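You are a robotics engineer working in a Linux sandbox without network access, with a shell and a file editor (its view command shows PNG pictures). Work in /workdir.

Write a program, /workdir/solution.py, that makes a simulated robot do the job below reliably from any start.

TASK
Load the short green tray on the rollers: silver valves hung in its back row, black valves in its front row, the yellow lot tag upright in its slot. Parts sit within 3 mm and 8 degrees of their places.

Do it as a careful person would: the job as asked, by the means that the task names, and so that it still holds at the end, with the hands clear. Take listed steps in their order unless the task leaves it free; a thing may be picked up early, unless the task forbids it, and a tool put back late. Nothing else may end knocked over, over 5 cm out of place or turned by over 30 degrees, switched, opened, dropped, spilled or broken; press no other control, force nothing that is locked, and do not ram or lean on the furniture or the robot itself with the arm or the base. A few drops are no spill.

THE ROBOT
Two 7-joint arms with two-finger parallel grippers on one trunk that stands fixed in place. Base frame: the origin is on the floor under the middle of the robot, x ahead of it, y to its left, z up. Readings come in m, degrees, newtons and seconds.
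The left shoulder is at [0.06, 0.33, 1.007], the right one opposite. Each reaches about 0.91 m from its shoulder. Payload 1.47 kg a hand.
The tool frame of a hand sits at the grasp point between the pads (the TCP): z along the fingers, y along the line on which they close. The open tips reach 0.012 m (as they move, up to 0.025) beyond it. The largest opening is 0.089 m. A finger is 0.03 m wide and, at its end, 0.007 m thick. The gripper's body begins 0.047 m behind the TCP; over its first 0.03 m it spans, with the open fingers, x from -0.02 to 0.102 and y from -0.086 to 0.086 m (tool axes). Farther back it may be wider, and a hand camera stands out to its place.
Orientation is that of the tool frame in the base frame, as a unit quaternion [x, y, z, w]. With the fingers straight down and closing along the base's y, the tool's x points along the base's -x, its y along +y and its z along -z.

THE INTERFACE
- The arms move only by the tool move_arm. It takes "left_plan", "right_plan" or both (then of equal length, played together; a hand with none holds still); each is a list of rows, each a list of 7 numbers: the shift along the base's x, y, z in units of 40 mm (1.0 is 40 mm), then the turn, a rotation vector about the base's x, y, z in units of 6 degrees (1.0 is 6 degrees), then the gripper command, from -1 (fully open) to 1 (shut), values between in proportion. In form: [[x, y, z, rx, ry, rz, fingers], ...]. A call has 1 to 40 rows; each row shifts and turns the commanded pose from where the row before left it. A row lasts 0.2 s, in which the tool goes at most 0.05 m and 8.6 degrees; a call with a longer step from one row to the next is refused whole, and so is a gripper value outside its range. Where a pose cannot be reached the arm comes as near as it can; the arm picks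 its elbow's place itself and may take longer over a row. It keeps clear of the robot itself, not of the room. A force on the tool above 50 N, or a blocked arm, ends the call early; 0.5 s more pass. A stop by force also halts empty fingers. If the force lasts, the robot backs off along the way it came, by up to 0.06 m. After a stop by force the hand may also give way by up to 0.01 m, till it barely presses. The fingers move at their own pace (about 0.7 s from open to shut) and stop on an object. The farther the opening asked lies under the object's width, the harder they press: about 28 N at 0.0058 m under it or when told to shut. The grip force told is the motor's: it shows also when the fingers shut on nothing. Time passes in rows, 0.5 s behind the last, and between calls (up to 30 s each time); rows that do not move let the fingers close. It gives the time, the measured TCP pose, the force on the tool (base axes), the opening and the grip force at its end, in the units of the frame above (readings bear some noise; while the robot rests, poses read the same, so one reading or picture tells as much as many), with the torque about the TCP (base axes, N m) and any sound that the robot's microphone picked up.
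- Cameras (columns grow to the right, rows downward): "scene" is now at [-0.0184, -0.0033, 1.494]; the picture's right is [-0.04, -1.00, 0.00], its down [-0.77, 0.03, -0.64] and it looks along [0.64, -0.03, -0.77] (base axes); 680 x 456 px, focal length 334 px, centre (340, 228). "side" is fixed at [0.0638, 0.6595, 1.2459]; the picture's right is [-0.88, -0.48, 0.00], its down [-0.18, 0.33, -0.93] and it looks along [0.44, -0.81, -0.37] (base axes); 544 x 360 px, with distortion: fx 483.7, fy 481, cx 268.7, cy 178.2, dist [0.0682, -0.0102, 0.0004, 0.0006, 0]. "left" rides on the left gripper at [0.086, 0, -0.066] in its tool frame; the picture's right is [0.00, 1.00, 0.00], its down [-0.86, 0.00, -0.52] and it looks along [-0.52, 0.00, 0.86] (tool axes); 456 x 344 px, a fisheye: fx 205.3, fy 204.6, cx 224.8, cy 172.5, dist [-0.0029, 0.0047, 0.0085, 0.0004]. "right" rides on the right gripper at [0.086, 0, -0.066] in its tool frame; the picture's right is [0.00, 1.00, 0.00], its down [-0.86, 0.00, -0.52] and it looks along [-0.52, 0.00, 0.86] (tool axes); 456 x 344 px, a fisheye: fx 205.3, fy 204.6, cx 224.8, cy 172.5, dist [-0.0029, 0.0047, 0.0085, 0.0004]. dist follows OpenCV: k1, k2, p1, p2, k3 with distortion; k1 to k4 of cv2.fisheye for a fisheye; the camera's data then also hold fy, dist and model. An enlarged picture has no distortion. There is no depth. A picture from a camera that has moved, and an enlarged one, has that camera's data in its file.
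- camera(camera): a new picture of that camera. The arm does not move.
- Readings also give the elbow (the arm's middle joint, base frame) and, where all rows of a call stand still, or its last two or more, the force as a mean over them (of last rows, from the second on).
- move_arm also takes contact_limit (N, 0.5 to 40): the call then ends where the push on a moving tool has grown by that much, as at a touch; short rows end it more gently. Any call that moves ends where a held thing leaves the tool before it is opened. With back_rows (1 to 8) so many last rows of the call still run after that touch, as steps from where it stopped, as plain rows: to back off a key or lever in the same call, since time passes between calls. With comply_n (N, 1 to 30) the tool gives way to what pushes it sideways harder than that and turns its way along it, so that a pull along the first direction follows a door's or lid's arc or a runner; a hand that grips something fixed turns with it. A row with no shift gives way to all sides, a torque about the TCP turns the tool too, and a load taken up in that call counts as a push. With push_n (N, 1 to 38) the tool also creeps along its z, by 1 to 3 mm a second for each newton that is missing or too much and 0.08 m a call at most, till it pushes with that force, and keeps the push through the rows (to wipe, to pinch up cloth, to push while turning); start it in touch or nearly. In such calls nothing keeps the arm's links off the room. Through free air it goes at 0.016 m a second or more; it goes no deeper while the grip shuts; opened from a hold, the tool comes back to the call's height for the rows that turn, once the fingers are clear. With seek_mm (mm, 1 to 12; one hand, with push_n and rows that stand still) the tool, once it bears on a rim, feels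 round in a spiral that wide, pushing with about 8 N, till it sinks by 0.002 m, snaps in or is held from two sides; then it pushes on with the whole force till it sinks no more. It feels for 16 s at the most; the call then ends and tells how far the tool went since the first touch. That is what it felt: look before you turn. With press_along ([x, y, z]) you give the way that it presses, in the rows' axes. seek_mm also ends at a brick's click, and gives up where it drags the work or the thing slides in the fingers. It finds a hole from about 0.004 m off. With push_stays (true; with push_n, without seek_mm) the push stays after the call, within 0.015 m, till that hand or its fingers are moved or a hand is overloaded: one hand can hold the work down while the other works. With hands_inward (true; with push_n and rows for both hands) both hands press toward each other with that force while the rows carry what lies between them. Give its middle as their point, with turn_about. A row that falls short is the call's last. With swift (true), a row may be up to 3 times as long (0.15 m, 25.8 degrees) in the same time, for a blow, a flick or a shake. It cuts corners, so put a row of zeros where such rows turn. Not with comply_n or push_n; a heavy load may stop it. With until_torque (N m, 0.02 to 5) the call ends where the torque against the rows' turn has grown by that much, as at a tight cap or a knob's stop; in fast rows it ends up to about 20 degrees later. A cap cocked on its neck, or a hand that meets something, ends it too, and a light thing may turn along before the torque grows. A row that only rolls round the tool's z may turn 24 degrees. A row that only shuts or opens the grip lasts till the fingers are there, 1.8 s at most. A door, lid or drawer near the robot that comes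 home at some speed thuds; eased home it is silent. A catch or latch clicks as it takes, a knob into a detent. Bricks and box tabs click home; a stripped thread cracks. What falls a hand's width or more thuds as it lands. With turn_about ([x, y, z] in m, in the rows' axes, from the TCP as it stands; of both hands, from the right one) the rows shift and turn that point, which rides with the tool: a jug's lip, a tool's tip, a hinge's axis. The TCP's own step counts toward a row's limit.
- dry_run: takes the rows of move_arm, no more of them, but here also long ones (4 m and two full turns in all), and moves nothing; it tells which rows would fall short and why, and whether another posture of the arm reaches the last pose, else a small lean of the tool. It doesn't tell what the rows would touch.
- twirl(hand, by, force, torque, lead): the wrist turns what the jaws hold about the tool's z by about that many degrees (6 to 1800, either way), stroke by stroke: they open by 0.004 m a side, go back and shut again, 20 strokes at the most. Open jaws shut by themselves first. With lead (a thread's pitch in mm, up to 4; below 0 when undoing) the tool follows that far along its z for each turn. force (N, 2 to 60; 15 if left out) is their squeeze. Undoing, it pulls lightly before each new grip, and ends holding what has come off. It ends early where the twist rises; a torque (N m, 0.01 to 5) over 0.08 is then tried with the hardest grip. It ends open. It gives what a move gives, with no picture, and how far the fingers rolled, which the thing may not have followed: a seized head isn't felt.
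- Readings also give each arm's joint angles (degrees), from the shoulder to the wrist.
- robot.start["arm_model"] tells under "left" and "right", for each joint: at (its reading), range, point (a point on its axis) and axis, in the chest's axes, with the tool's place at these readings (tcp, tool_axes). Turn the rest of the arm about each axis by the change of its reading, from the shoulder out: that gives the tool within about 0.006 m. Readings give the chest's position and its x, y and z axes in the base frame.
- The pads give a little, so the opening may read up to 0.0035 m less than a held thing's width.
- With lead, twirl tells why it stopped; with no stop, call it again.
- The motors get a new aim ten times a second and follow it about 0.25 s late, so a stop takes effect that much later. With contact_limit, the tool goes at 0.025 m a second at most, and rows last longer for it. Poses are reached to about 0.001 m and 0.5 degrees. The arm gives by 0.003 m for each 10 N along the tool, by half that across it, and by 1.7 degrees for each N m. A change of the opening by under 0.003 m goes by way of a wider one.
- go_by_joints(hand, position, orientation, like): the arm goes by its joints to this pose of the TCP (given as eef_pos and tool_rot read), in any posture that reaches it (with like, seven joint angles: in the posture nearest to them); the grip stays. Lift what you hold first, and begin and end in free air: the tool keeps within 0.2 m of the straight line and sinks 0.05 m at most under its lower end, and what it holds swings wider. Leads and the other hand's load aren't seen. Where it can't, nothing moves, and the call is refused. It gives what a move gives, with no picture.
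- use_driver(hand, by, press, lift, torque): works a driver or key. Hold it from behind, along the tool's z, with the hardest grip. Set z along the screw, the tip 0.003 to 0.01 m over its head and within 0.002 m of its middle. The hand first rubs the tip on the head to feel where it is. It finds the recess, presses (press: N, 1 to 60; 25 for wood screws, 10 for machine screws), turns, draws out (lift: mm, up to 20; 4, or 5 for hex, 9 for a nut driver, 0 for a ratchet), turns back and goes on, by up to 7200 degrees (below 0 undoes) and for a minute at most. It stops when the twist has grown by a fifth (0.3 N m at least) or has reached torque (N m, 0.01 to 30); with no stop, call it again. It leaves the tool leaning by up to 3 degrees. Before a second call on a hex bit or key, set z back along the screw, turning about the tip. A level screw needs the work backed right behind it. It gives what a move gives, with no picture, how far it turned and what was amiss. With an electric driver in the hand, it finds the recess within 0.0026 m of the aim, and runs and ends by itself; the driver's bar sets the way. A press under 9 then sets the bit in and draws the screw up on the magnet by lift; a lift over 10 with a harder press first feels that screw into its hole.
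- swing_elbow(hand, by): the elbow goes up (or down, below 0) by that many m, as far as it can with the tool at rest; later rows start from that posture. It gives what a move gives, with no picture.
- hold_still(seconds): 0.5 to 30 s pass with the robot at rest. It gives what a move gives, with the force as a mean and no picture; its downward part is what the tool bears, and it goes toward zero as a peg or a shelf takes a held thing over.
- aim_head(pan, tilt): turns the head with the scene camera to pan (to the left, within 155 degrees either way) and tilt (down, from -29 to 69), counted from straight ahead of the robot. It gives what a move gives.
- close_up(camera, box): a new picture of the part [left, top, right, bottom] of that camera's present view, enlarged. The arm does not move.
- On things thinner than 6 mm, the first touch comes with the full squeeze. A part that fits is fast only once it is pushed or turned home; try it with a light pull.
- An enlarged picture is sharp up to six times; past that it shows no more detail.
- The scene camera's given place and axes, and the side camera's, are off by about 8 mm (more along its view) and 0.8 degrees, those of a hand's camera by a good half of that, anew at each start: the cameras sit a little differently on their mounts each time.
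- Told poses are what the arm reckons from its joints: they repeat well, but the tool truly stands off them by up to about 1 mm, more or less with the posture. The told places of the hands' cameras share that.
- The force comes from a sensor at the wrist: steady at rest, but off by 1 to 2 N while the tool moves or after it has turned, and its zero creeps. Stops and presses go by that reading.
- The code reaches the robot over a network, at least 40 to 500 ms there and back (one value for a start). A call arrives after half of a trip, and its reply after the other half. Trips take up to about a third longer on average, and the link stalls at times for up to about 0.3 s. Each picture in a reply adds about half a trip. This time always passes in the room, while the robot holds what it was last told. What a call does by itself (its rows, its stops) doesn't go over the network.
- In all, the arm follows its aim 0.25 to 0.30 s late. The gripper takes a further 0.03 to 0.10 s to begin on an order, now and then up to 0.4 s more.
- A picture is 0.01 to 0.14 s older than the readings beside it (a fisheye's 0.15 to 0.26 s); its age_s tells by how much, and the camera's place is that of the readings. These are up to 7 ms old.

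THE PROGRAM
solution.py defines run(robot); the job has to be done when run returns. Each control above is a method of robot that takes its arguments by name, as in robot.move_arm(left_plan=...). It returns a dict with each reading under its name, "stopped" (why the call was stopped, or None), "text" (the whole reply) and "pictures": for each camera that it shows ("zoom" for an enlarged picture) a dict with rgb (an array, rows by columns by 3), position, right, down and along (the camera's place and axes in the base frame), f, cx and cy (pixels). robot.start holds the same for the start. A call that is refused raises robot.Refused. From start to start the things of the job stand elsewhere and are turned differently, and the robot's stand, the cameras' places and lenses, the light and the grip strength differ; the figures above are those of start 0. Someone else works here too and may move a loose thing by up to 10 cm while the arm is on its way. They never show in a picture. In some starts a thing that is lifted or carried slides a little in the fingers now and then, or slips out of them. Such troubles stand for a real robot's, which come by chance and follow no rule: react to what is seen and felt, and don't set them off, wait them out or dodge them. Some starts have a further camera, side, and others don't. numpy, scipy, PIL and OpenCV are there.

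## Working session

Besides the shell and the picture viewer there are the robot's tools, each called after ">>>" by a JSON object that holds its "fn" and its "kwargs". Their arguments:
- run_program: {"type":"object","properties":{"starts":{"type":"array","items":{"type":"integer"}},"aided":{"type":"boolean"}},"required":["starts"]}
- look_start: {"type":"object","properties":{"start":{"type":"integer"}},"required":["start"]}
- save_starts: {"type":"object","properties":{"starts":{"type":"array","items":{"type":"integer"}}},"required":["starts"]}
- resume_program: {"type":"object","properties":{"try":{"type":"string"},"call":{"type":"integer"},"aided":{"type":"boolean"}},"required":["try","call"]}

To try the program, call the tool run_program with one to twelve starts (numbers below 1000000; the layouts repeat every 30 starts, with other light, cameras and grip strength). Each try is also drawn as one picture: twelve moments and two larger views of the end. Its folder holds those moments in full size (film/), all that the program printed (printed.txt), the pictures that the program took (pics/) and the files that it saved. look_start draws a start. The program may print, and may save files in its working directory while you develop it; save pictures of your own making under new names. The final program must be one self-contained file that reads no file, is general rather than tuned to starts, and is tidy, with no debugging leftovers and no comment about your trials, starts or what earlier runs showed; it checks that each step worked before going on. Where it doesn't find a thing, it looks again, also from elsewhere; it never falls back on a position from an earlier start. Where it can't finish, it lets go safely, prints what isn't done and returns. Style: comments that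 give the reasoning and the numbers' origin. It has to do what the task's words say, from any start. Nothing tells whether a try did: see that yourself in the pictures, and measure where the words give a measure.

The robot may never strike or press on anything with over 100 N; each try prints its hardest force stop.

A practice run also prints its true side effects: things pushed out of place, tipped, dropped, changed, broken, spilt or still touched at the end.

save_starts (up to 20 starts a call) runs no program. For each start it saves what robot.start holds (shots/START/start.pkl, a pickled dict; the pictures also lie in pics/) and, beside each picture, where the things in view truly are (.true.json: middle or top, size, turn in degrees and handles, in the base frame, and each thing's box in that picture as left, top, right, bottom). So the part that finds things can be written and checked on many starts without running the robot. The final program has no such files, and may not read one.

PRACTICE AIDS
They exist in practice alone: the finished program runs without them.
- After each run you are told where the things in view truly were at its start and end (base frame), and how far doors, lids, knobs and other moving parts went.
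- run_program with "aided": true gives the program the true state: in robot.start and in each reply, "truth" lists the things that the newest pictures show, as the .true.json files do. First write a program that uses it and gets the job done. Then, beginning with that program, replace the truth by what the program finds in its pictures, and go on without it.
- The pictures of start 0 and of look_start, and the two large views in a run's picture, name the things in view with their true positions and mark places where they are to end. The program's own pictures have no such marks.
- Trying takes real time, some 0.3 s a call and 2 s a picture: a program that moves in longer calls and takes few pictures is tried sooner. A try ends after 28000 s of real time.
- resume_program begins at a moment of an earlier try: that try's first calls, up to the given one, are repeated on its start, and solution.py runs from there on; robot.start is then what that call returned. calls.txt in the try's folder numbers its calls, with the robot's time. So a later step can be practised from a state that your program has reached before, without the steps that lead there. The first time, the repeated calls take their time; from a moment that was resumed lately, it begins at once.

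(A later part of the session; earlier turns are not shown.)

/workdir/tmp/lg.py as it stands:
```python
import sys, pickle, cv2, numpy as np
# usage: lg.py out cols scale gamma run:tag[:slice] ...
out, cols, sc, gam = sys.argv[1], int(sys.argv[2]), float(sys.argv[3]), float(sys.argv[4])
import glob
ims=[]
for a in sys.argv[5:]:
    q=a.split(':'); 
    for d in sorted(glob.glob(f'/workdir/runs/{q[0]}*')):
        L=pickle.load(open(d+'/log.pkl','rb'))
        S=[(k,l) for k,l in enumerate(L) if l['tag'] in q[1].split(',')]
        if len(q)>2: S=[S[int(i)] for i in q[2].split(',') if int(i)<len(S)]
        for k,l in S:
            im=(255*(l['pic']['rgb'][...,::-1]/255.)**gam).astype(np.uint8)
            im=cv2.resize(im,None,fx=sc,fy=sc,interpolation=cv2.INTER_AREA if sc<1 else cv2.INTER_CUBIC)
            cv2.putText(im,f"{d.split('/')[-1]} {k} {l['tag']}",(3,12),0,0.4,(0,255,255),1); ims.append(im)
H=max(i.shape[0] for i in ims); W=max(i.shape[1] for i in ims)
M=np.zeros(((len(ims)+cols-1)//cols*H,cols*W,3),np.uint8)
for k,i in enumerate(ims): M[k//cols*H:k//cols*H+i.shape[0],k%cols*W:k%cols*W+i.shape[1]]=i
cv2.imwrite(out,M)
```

```bash
cd /workdir; for R in $(ls -d runs/* | tail -6); do echo $R; grep -E "^(HELD|IN)" $R/printed.txt | sed -e 's/ inlet valve//; s/ exhaust valve//; s/array//; s/HELD //; s/silver/S/; s/black/B/' | tr -s ' ' | paste - - - ; done
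```

```text
runs/005_start1
S [ 0.2 1.2 60.7] tilt 4 gap 0.0292	S [-0.4 1.4 60.8] tilt 3 gap 0.0292	IN [('S', ([ 1., -1., -44.]), 1)]
S [-0.5 2.1 60.9] tilt 3 gap 0.0296	S [-0.5 2.9 61.1] tilt 2 gap 0.0296	IN [('S', ([ 1., -1., -44.]), 1)]
S [-0.4 1.9 60.9] tilt 4 gap 0.0292	S [-0.5 2.2 61.3] tilt 3 gap 0.0292	IN [('S', ([ -0., -2., -44.]), 2)]
S [ 2.4 0. 61.4] tilt 3 gap 0.0296	S [ 2.7 0.2 61.5] tilt 1 gap 0.0296	IN [('S', ([ -0., 1., -44.]), 1)]
S [ 2.4 -0.7 60.2] tilt 2 gap 0.0296	S [ 2.6 0.4 60.7] tilt 1 gap 0.0296	IN [('S', ([ -0., 1., -44.]), 2)]
S [ 3.2 -0.9 61. ] tilt 4 gap 0.0296	S [ 2.3 0.1 61.5] tilt 2 gap 0.0296	IN [('S', ([ -0., -1., -44.]), 1)]
B [ 0.4 2. 62.1] tilt 4 gap 0.0248	B [ 0. 2. 61.5] tilt 3 gap 0.0248	IN [('B ', ([ 1., -1., -46.]), 1)]
B [ 0.2 2.4 60.8] tilt 4 gap 0.0248	B [-0.3 3. 61.6] tilt 2 gap 0.0244	IN [('B ', ([ 1., -0., -46.]), 1)]
B [-0.2 1.5 60.9] tilt 3 gap 0.0248	B [-0.1 2.6 60.6] tilt 3 gap 0.0248	IN [('B ', ([ 1., -0., -46.]), 1)]
B [ 2.7 0.3 61. ] tilt 3 gap 0.0244	B [ 1.3 0.2 60.5] tilt 2 gap 0.0244	IN [('B ', ([ 1., -3., -46.]), 1)]
B [ 2.2 0.5 61. ] tilt 4 gap 0.0244	B [ 1.9 0.1 61.3] tilt 2 gap 0.0244	IN [('B ', ([ -0., 0., -46.]), 1)]
B [ 3.3 0.7 60.6] tilt 3 gap 0.0248	B [ 3.1 0.4 60.2] tilt 1 gap 0.0244	IN [('B ', ([ -0., -1., -46.]), 1)]
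yellow lot tag [ 1.1 -0.5 40.6] tilt 0 gap 0.004		
runs/005_start11
S [-0.5 0.4 61.6] tilt 2 gap 0.0293	S [ 0.1 0.3 61.6] tilt 3 gap 0.0293	IN [('S', ([ 1., -1., -44.]), 1)]
S [-0.2 1.9 60.8] tilt 4 gap 0.0296	S [-0.4 2.5 60.6] tilt 2 gap 0.0296	IN [('S', ([ 0., 0., -44.]), 0)]
S [-1.2 1.6 61.1] tilt 3 gap 0.0296	S [-1.1 2.6 60.5] tilt 2 gap 0.0296	IN [('S', ([ 1., 0., -44.]), 1)]
nothing 0.0	nothing 0.0	IN []
S [ 2.2 -1.3 61.5] tilt 3 gap 0.0296	S [ 2.7 -0.7 61.3] tilt 1 gap 0.0296	IN []
S [ 2.3 -0.9 60.7] tilt 3 gap 0.0296	S [ 1.7 -0.5 61.2] tilt 1 gap 0.0296	IN []
B [ 0.1 3.3 60.8] tilt 4 gap 0.0243	B [-0.6 2.7 60.7] tilt 3 gap 0.0243	IN [('B ', ([ -5., 3., -46.]), 1)]
B [ 0.1 2.7 61.5] tilt 4 gap 0.0243	B [ 0.1 3.5 61.5] tilt 3 gap 0.0243	IN []
B [-1.2 2.5 61.3] tilt 4 gap 0.0249	B [-1.4 2.6 61.4] tilt 3 gap 0.0249	IN []
B [ 1.8 -0.6 61.3] tilt 3 gap 0.0243	B [ 1.2 0.8 61. ] tilt 2 gap 0.0243	IN []
B [ 1.4 -0.6 60.9] tilt 3 gap 0.0243	B [ 1.6 0.7 61.4] tilt 2 gap 0.0243	IN []
B [ 2.5 -0.9 60.4] tilt 3 gap 0.0249	B [ 2.2 0.3 59.9] tilt 1 gap 0.0249	IN []
nothing 0.0		
runs/005_start2
S [-1.5 2.4 61.2] tilt 4 gap 0.0292	S [-2.5 2.4 61.1] tilt 3 gap 0.0292	IN [('S', ([ 1., 2., -44.]), 1)]
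S [-1.9 1.9 60.5] tilt 3 gap 0.0296	S [-1.9 1.8 60.7] tilt 2 gap 0.0296	IN [('S', ([ -0., 0., -44.]), 1)]
S [-2.4 2.1 62.4] tilt 3 gap 0.0296	S [-3.2 1.5 61.6] tilt 2 gap 0.0296	IN [('S', ([ 2., 1., -44.]), 1)]
S [ 0.4 1.9 61.1] tilt 4 gap 0.0296	S [ 0.7 1.9 61.1] tilt 2 gap 0.0296	IN [('S', ([ 1., -1., -44.]), 1)]
S [ 1.3 0.8 61.3] tilt 4 gap 0.0292	S [ 0.2 -0. 64.7] tilt 3 gap 0.0292	IN [('S', ([ 2., -1., -44.]), 2)]
S [ 1.4 0.4 60. ] tilt 3 gap 0.0296	S [ 1.1 0.9 60.7] tilt 2 gap 0.0296	IN [('S', ([ 1., -0., -44.]), 1)]
B [-1.3 1.8 61.9] tilt 2 gap 0.0248	B [-1.2 0.7 61.9] tilt 2 gap 0.0248	IN [('B ', ([ 2., 0., -46.]), 2)]
B [-2.9 2.4 61.1] tilt 3 gap 0.0248	B [-2.6 2.2 60.7] tilt 3 gap 0.0248	IN [('B ', ([ 1., -0., -46.]), 1)]
B [-3.1 2. 60.9] tilt 3 gap 0.0248	B [-4. 1.6 61.4] tilt 2 gap 0.0248	IN [('B ', ([ -0., -0., -46.]), 1)]
B [ 1.1 1.5 61.9] tilt 3 gap 0.0244	B [ 0.1 1.5 61.3] tilt 2 gap 0.0244	IN [('B ', ([ -0., -3., -46.]), 0)]
B [ 1. 0.8 61.3] tilt 3 gap 0.0248	B [ 0.2 1.3 61.6] tilt 2 gap 0.0248	IN [('B ', ([ -1., 0., -46.]), 1)]
B [ 1.2 1. 60.5] tilt 4 gap 0.0244	B [ 0.9 0.3 61.5] tilt 3 gap 0.0244	IN [('B ', ([ 1., -1., -46.]), 1)]
yellow lot tag [-1.8 0.1 40.8] tilt 0 gap 0.004		
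runs/005_start3
S [ 0.5 2.5 61.1] tilt 2 gap 0.0296	S [ 0.5 2.6 61.1] tilt 3 gap 0.0296	IN [('S', ([ 1., -0., -44.]), 1)]
S [ 0.2 2.2 61. ] tilt 2 gap 0.0296	S [ 0.2 2.4 60.8] tilt 3 gap 0.0296	IN [('S', ([ 2., 0., -44.]), 2)]
S [-0.7 1.7 61.2] tilt 3 gap 0.0296	S [-0.8 3.1 60.2] tilt 2 gap 0.0296	IN [('S', ([ 0., 0., -44.]), 0)]
nothing 0.0	nothing 0.0	IN []
S [ 2.7 -0.6 61.4] tilt 2 gap 0.0296	S [ 3.6 -0.6 61.6] tilt 1 gap 0.0296	IN [('S', ([ -5., -2., -44.]), 1)]
S [ 2.6 -1.3 61.3] tilt 3 gap 0.0296	S [ 3.9 -0.7 60.9] tilt 1 gap 0.0296	IN [('S', ([ -2., -1., -44.]), 2)]
B [ 0.8 2.3 61.8] tilt 3 gap 0.0244	B [ 0.5 2.2 61.8] tilt 3 gap 0.0244	IN [('B ', ([ -1., 1., -46.]), 0)]
B [-0. 1.7 60.9] tilt 2 gap 0.0244	B [ 0.1 1.4 61.3] tilt 2 gap 0.0244	IN []
B [ 0.9 1.9 60.9] tilt 2 gap 0.0248	B [ 0.2 2.5 60.8] tilt 2 gap 0.0248	IN []
B [ 2.9 0.2 60.8] tilt 4 gap 0.0244	B [ 3.2 1.2 60.8] tilt 1 gap 0.0244	IN [('B ', ([ -5., -1., -46.]), 1)]
B [ 3.5 0.7 61.4] tilt 3 gap 0.0244	B [ 3.5 0.8 60.4] tilt 1 gap 0.0244	IN [('B ', ([ -6., 0., -46.]), 1)]
B [ 2.8 -0.6 61.1] tilt 3 gap 0.0248	B [ 4.2 -0.2 60.7] tilt 1 gap 0.0248	IN [('B ', ([ -2., -1., -46.]), 2)]
nothing 0.0		
runs/005_start7
S [-0. 2.4 61.5] tilt 4 gap 0.0297	S [ 0.6 2.7 61.7] tilt 3 gap 0.0297	IN [('S', ([ -0., 3., -44.]), 0)]
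S [-2.3 1.9 60.9] tilt 3 gap 0.029	S [-1.9 1.7 61.3] tilt 3 gap 0.029	IN [('S', ([ 2., -1., -44.]), 1)]
S [-2.2 2.5 61.7] tilt 3 gap 0.0297	S [-2.3 2.6 62.2] tilt 2 gap 0.0297	IN [('S', ([ 1., 0., -44.]), 1)]
S [ 1.5 1.2 61.5] tilt 3 gap 0.0297	S [ 0.6 1.2 61.4] tilt 3 gap 0.0297	IN [('S', ([ 2., -0., -44.]), 2)]
S [ 0.8 0.8 61.7] tilt 3 gap 0.029	S [ 0.6 0.4 61.7] tilt 3 gap 0.029	IN [('S', ([ 2., -0., -44.]), 2)]
S [ 1.1 0.4 61.9] tilt 4 gap 0.0297	S [ 0.1 -0. 61.6] tilt 3 gap 0.0297	IN [('S', ([ 1., 0., -44.]), 1)]
B [-0.7 2.3 61.6] tilt 4 gap 0.0248	B [-1.9 2.2 61.5] tilt 2 gap 0.0248	IN [('B ', ([ 1., 0., -46.]), 1)]
B [-0.5 2.7 60.9] tilt 4 gap 0.0248	B [-1.4 2.2 60.7] tilt 2 gap 0.0248	IN [('B ', ([ 1., -0., -46.]), 1)]
B [-1.7 2. 60.7] tilt 4 gap 0.0244	B [-1.7 1.9 61.3] tilt 3 gap 0.0244	IN [('B ', ([ 1., -0., -46.]), 1)]
B [ 1.1 0.9 62.1] tilt 3 gap 0.0244	B [ 0.8 0.8 61.6] tilt 3 gap 0.0244	IN [('B ', ([ -0., -3., -46.]), 0)]
B [ 1. 0.2 61.5] tilt 3 gap 0.0248	B [ 0.1 0.1 61.6] tilt 3 gap 0.0248	IN [('B ', ([ 1., 0., -46.]), 1)]
B [ 1.1 0.3 60.6] tilt 3 gap 0.0248	B [-0.2 0.2 60.8] tilt 3 gap 0.0248	IN [('B ', ([ 1., -1., -46.]), 1)]
yellow lot tag [-2.7 0. 40.3] tilt 0 gap 0.004		
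runs/005_start9
S [-0.2 2.8 61.6] tilt 3 gap 0.0296	S [-0.7 3.3 61.3] tilt 2 gap 0.0296	IN [('S', ([ 0., -0., -44.]), 1)]
S [-1. 2.1 60.2] tilt 2 gap 0.0296	S [-1.1 2.9 60.2] tilt 2 gap 0.0296	IN [('S', ([ 0., -1., -44.]), 1)]
S [-2.7 1.5 61.8] tilt 3 gap 0.0296	S [-2. 2.4 60.9] tilt 2 gap 0.0296	IN [('S', ([ 0., 0., -44.]), 2)]
S [ 1.5 1.2 61. ] tilt 4 gap 0.0296	S [ 1.7 1.6 61. ] tilt 2 gap 0.0296	IN [('S', ([ 1., -0., -44.]), 1)]
S [ 1.5 0.5 63.8] tilt 3 gap 0.0293	S [ 2.1 -0.8 63.9] tilt 2 gap 0.0293	IN [('S', ([ 1., -2., -44.]), 1)]
S [ 2.1 0.5 61. ] tilt 3 gap 0.0296	S [ 2.5 -0.3 61.3] tilt 2 gap 0.0296	IN [('S', ([ 0., -1., -44.]), 1)]
B [-1.7 2.3 60.9] tilt 3 gap 0.0249	B [-0.6 3.1 61.5] tilt 2 gap 0.0249	IN [('B ', ([ 1., 1., -46.]), 1)]
B [-1.9 2.6 60.8] tilt 3 gap 0.0249	B [-1.3 3.7 60.6] tilt 2 gap 0.0243	IN [('B ', ([ 0., -0., -46.]), 2)]
B [-2.4 2.6 60.7] tilt 3 gap 0.0243	B [-1.3 3.8 60.6] tilt 3 gap 0.0243	IN [('B ', ([ -1., 1., -46.]), 2)]
B [ 0.1 1.6 61.1] tilt 4 gap 0.0243	B [ 0.3 1.2 61.5] tilt 2 gap 0.0243	IN [('B ', ([ -1., -4., -46.]), 1)]
B [ 0.9 0.7 61.7] tilt 4 gap 0.0249	B [ 0.2 -0. 61.6] tilt 3 gap 0.0249	IN [('B ', ([ 0., -3., -46.]), 1)]
B [ 1.3 0.3 61.6] tilt 4 gap 0.0243	B [ 0. 0.3 61.7] tilt 2 gap 0.0243	IN [('B ', ([ 1., -2., -46.]), 1)]
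yellow lot tag [-2. 0.2 43.7] tilt 0 gap 0.004		
```

```bash
cd /workdir; grep -v '^$' runs/005_start3/printed.txt | grep -E "right" | head -36 | cut -c1-250 | tr -s ' '; python3 -c "
import pickle
for i in range(12):
    s=pickle.load(open(f'shots/{i}/start.pkl','rb')); print(i,s['left_joint angles'],s['right_joint angles'],s['right_elbow'])"
```

```text
park err 0.5 right t 4.8 [ 0.3604 -0.497 1.0808] [-79.2 0. -0.2] F [0.0, 0.0, 4.8] gap 0.0888 0.0 j [-130 -73 46 117 51 117 175] []
cal err 1.3 right t 24.1 [ 0.4363 -0.187 1.015 ] [ 6.1 -0. 0.2] F [0.0, 0.2, -0.3] gap 0.0888 0.1 j [-91 -86 52 117 67 122 138] []
cal err 0.6 right t 26.4 [ 0.4195 -0.1995 0.9756] [-38.9 25. -0.2] F [-0.8, 1.0, 1.9] gap 0.0888 0.1 j [-104 -82 61 112 68 138 175] []
cal err 68.8 right t 27.5 [ 0.4099 -0.2148 0.9749] [-51. 19.5 -2.3] F [-0.2, 0.9, 2.6] gap 0.0888 0.1 j [-116 -103 45 116 76 155 175] []
cal err 4.5 right t 29.0 [ 0.4228 -0.2015 0.99 ] [-40.4 -5.7 0. ] F [0.0, 0.0, 2.5] gap 0.0888 0.0 j [-111 -116 31 124 82 146 175] []
survey err 0.3 right t 31.1 [ 0.3911 -0.432 0.9898] [-68.7 19.9 -0.1] F [-0.8, 0.9, 3.8] gap 0.0888 0.1 j [-140 -89 53 117 63 141 161] []
survey err 0.5 right t 32.9 [ 0.375 -0.5356 0.9901] [-85.1 20. 0.5] F [-0.6, 0.9, 4.4] gap 0.0888 0.1 j [-156 -85 57 112 66 138 168] []
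park err 0.6 right t 34.5 [ 0.3601 -0.4968 1.0814] [-79.6 -0.2 -0. ] F [0.0, 0.3, 4.5] gap 0.0888 0.2 j [-147 -88 38 115 59 134 164] []
look err 16.2 right t 94.1 [ 0.3506 -0.4447 0.9673] [-66.3 -0. 0.8] F [0.3, 0.3, 4.0] gap 0.0416 0.0 j [-131 -105 46 137 66 131 156] stopped in row 5 (right hand): the arm was blocked (upper arm on something outside); the c ['the right up
over err 62.0 right t 95.2 [ 0.3486 -0.4418 0.9627] [-66.5 0.2 1.2] F [0.2, 0.2, 3.9] gap 0.0416 0.0 j [-129 -105 46 138 66 130 157] stopped in row 2 (right hand): the arm was blocked (upper arm on something outside); the c ['the right up
down err 70.8 right t 96.5 [ 0.346 -0.4377 0.9553] [-66.8 0.4 1.8] F [-0.2, 0.0, 0.2] gap 0.0416 0.0 j [-126 -105 48 140 67 129 158] stopped in row 2 (right hand): the arm was blocked (upper arm on something outside); the c ['the right u
grip right t 97.7 [ 0.3461 -0.438 0.9553] [-66.8 0.4 1.8] F [-0.1, 0.0, 0.0] gap 0.0 15.7 j [-126 -105 48 140 67 129 158] ['hardest press of base, trunk or arm so far: 50 N', 'stops so far: 3']
lift err 0.5 right t 98.9 [ 0.3323 -0.4034 0.9416] [-64.9 -0.3 0. ] F [0.1, -0.1, 0.0] gap 0.0 15.4 j [-115 -106 49 145 64 126 163] ['hardest press of base, trunk or arm so far: 50 N', 'stops so far: 3']
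lift2 err 0.7 right t 100.1 [ 0.3323 -0.4034 1.0177] [-65.3 0.4 -0.1] F [-0.1, 0.2, -0.1] gap 0.0 15.5 j [-120 -95 41 134 54 127 161] ['hardest press of base, trunk or arm so far: 50 N', 'stops so far: 3']
carry err 1.2 right t 102.6 [ 0.4372 -0.2414 1.0111] [-6.8 -2.7 -1.3] F [-0.2, -0.2, -3.5] gap 0.0 15.6 j [-102 -96 46 121 71 128 140] ['hardest press of base, trunk or arm so far: 50 N', 'stops so far: 3']
insert err 5.5 right t 107.7 [ 0.4372 -0.2431 0.9134] [-7. -2.8 -1.2] F [-0.1, 0.0, 0.1] gap 0.0 15.8 j [-88 -98 62 133 77 113 144] stopped in row 12 (right hand): the force on the tool changed by as much as was asked; the ['hardest press of base
grip right t 108.9 [ 0.437 -0.2432 0.914 ] [-7. -2.8 -1.2] F [-0.6, -0.7, 2.1] gap 0.038 0.0 j [-89 -98 62 133 77 113 144] ['hardest press of base, trunk or arm so far: 50 N', 'stops so far: 3']
up err 0.3 right t 110.1 [ 0.4509 -0.2696 0.961 ] [-7. -2.8 -1.2] F [0.0, 0.3, 0.0] gap 0.038 0.0 j [-96 -92 57 127 71 114 140] ['hardest press of base, trunk or arm so far: 50 N', 'stops so far: 3']
look err 0.9 right t 112.9 [ 0.3426 -0.494 0.9512] [-74.8 0.1 0.2] F [0.1, 0.1, 3.9] gap 0.042 0.1 j [-125 -89 56 138 63 111 166] ['hardest press of base, trunk or arm so far: 50 N', 'stops so far: 3']
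over err 0.6 right t 114.2 [ 0.3329 -0.4552 0.917 ] [-74.7 -0.2 -0.1] F [0.0, 0.1, 4.1] gap 0.042 0.0 j [-115 -96 58 146 66 112 170] ['hardest press of base, trunk or arm so far: 50 N', 'stops so far: 3']
down err 0.8 right t 115.9 [ 0.332 -0.4553 0.8957] [-74.7 -0.2 -0.1] F [0.0, 0.0, 0.0] gap 0.042 0.1 j [-114 -98 62 149 69 111 170] ['hardest press of base, trunk or arm so far: 50 N', 'stops so far: 3']
grip right t 117.1 [ 0.332 -0.4554 0.8958] [-74.7 -0.2 -0.1] F [0.0, -0.2, 0.1] gap 0.0296 27.9 j [-114 -98 62 148 69 111 170] ['hardest press of base, trunk or arm so far: 50 N', 'stops so far: 3']
lift err 0.7 right t 118.5 [ 0.3321 -0.4546 0.9417] [-74.7 0.3 0.2] F [0.0, 0.1, -0.3] gap 0.0296 28.3 j [-117 -94 54 143 62 114 169] ['hardest press of base, trunk or arm so far: 50 N', 'stops so far: 3']
lift2 err 0.5 right t 119.7 [ 0.3325 -0.4553 1.0174] [-74.7 -0. -0.3] F [0.0, 0.0, -0.3] gap 0.0296 27.7 j [-122 -86 46 133 53 117 169] ['hardest press of base, trunk or arm so far: 50 N', 'stops so far: 3']
carry err 0.9 right t 122.6 [ 0.4376 -0.1948 1.0117] [-0.1 -2.8 -0.6] F [-0.1, -0.2, -4.9] gap 0.0296 28.2 j [-91 -90 51 120 69 121 143] ['hardest press of base, trunk or arm so far: 50 N', 'stops so far: 3']
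insert err 1.5 right t 127.8 [ 0.4371 -0.1967 0.9089] [-0.6 -3.2 -0.8] F [-1.1, 0.2, 0.1] gap 0.0296 27.8 j [-83 -98 63 132 79 112 145] ['hardest press of base, trunk or arm so far: 50 N', 'stops so far: 3']
grip right t 128.8 [ 0.4371 -0.1967 0.9089] [-0.6 -3.2 -0.8] F [-0.1, -0.1, -0.1] gap 0.038 0.1 j [-83 -98 63 132 79 112 145] ['hardest press of base, trunk or arm so far: 50 N', 'stops so far: 3']
up err 1.0 right t 130.1 [ 0.4468 -0.2243 0.9609] [-0.2 -2.5 -0.7] F [0.0, 0.3, 0.0] gap 0.038 0.0 j [-90 -91 58 126 72 114 140] ['hardest press of base, trunk or arm so far: 50 N', 'stops so far: 3']
look err 1.2 right t 133.0 [ 0.4072 -0.5195 0.9515] [-74.1 -0.1 -0.2] F [0.2, 0.2, 4.3] gap 0.042 0.0 j [-131 -85 62 126 68 109 172] ['hardest press of base, trunk or arm so far: 50 N', 'stops so far: 3']
over err 0.3 right t 134.3 [ 0.3972 -0.4809 0.917 ] [-74.5 -0.2 -0.1] F [0.1, 0.3, 4.3] gap 0.042 0.0 j [-122 -90 63 135 71 109 174] ['hardest press of base, trunk or arm so far: 50 N', 'stops so far: 3']
down err 0.2 right t 136.0 [ 0.3973 -0.4813 0.8951] [-74. 0.3 0. ] F [-0.1, 0.0, 0.0] gap 0.042 0.0 j [-121 -91 67 136 73 107 174] ['hardest press of base, trunk or arm so far: 50 N', 'stops so far: 3']
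grip right t 137.0 [ 0.3973 -0.4813 0.8952] [-74. 0.3 0. ] F [-0.3, 0.0, 0.2] gap 0.0296 28.0 j [-121 -91 67 136 73 107 174] ['hardest press of base, trunk or arm so far: 50 N', 'stops so far: 3']
lift err 0.3 right t 138.4 [ 0.3975 -0.481 0.9419] [-74. -0.2 -0.1] F [0.1, 0.0, -0.7] gap 0.0296 27.9 j [-123 -88 60 132 68 110 174] ['hardest press of base, trunk or arm so far: 50 N', 'stops so far: 3']
lift2 err 0.6 right t 139.6 [ 0.3969 -0.4814 1.0173] [-74.5 0.2 0.1] F [-0.1, 0.1, -0.6] gap 0.0296 28.1 j [-128 -81 52 123 60 115 174] ['hardest press of base, trunk or arm so far: 50 N', 'stops so far: 3']
carry err 0.6 right t 142.6 [ 0.4369 -0.1484 1.012 ] [ 0.1 -2.9 -0.8] F [-0.3, -0.2, -4.8] gap 0.0296 28.1 j [-88 -90 51 116 71 121 150] ['hardest press of base, trunk or arm so far: 50 N', 'stops so far: 3']
insert err 0.6 right t 147.7 [ 0.437 -0.1487 0.9075] [ 0. -3.1 -0.9] F [-0.2, 0.2, -0.5] gap 0.0296 27.3 j [-80 -98 64 128 80 112 152] ['hardest press of base, trunk or arm so far: 50 N', 'stops so far: 3']
0 [43.3, -7.9, -2.0, 103.7, -0.2, 84.2, -138.7] [63.6, -40.9, -24.1, 118.3, -15.6, 99.7, -137.8] [0.0101, -0.4789, 1.26]
1 [35.2, 1.6, 11.2, 88.2, -0.3, 90.2, -133.6] [70.7, -50.4, -33.3, 114.5, -26.6, 108.7, -141.2] [0.0221, -0.5259, 1.228]
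2 [54.5, -24.6, -17.7, 102.3, -7.4, 101.2, -143.1] [61.7, -23.1, -22.2, 111.0, -8.5, 90.5, -139.0] [0.044, -0.4011, 1.2958]
3 [36.3, -1.5, 6.5, 85.0, 0.1, 96.7, -137.3] [-79.0, -22.7, 39.2, 97.3, 14.3, 100.3, 140.6] [0.078, -0.249, 1.2931]
4 [54.1, -22.2, -16.7, 112.3, -6.3, 88.9, -141.3] [77.2, -37.8, -42.5, 118.4, -24.5, 91.2, -139.2] [0.061, -0.4829, 1.262]
5 [40.0, -19.5, -4.9, 117.2, -1.5, 82.2, -144.4] [67.4, -32.0, -25.5, 105.5, -13.7, 103.6, -137.9] [0.037, -0.4448, 1.2811]
6 [23.1, 6.9, 15.4, 82.3, -1.8, 91.0, -141.7] [72.1, -53.2, -33.7, 116.9, -28.2, 108.6, -139.6] [0.0231, -0.5371, 1.2181]
7 [36.6, -10.4, 2.0, 101.3, 0.3, 89.1, -141.5] [75.3, -41.9, -39.1, 115.4, -25.3, 98.6, -139.9] [0.05, -0.4991, 1.2518]
8 [62.7, -30.9, -22.9, 105.9, -11.8, 102.6, -139.9] [59.5, -24.9, -21.5, 119.8, -8.9, 83.4, -139.4] [0.036, -0.4079, 1.293]
9 [53.7, -26.8, -17.5, 115.8, -7.8, 89.9, -142.0] [57.0, -24.8, -19.7, 120.3, -8.2, 83.2, -140.1] [0.0322, -0.4049, 1.294]
10 [38.2, 1.2, 7.5, 86.6, -0.2, 92.2, -134.3] [-65.6, -37.5, 26.8, 113.1, 16.3, 100.9, 139.3] [0.0228, -0.1919, 1.2681]
11 [39.5, 4.8, 8.2, 79.2, -0.7, 96.0, -132.5] [-63.3, -33.9, 32.9, 111.4, 17.9, 97.7, 147.3] [0.0279, -0.2041, 1.2751]
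```

View /workdir/runs/005_start3/film.png

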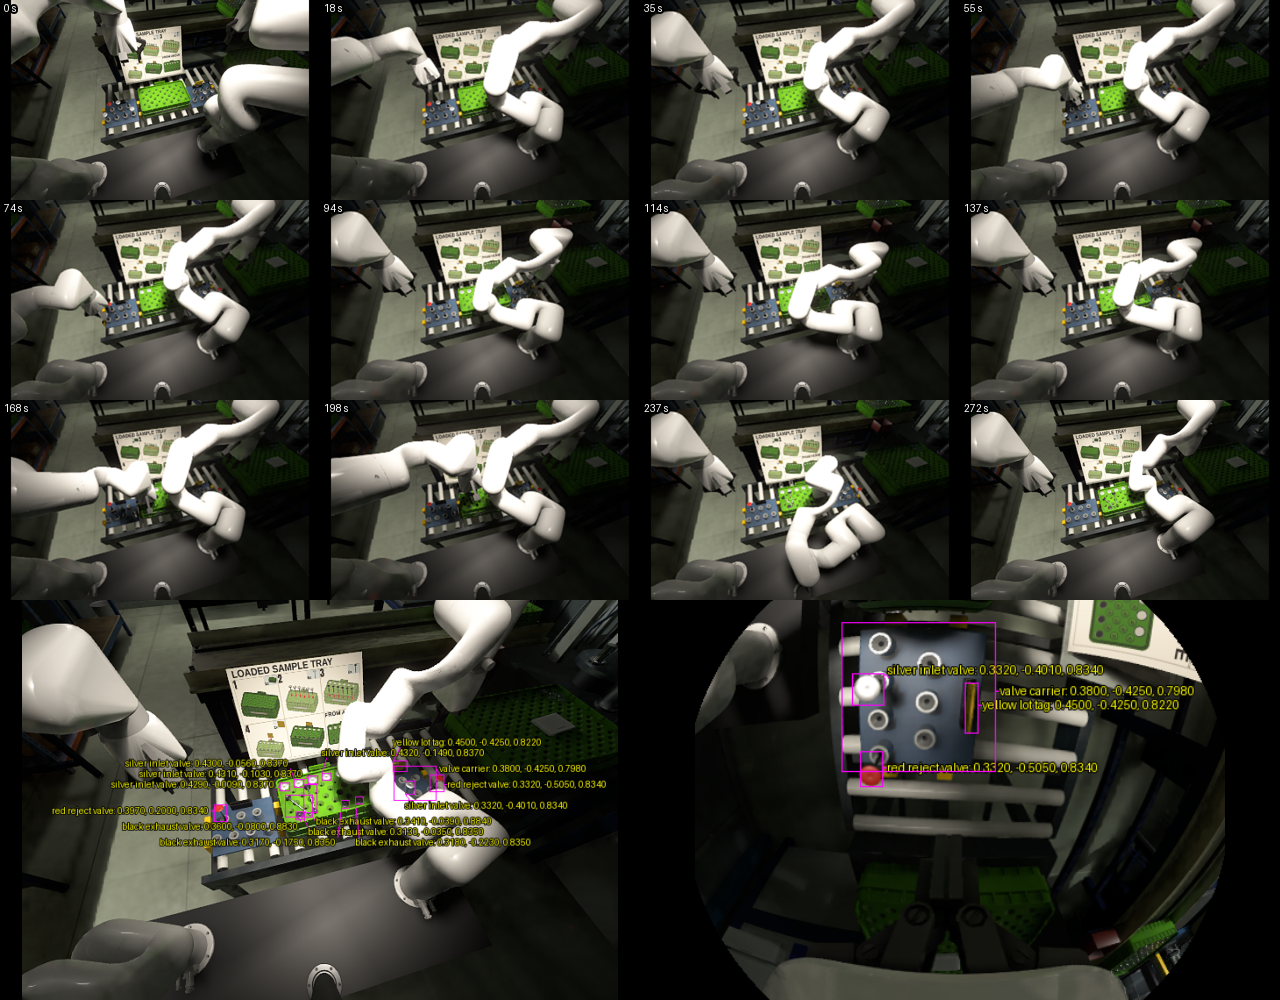

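```bash
cd /workdir; python3 tmp/lg.py tmp/a.png 4 0.75 0.8 005_start[279]:lifted:1,9 005_start[279]:held:1,9; python3 tmp/lg.py tmp/b.png 3 0.66 0.8 005_start[279]:heldscene:0,3
```

```text
(no output)
```

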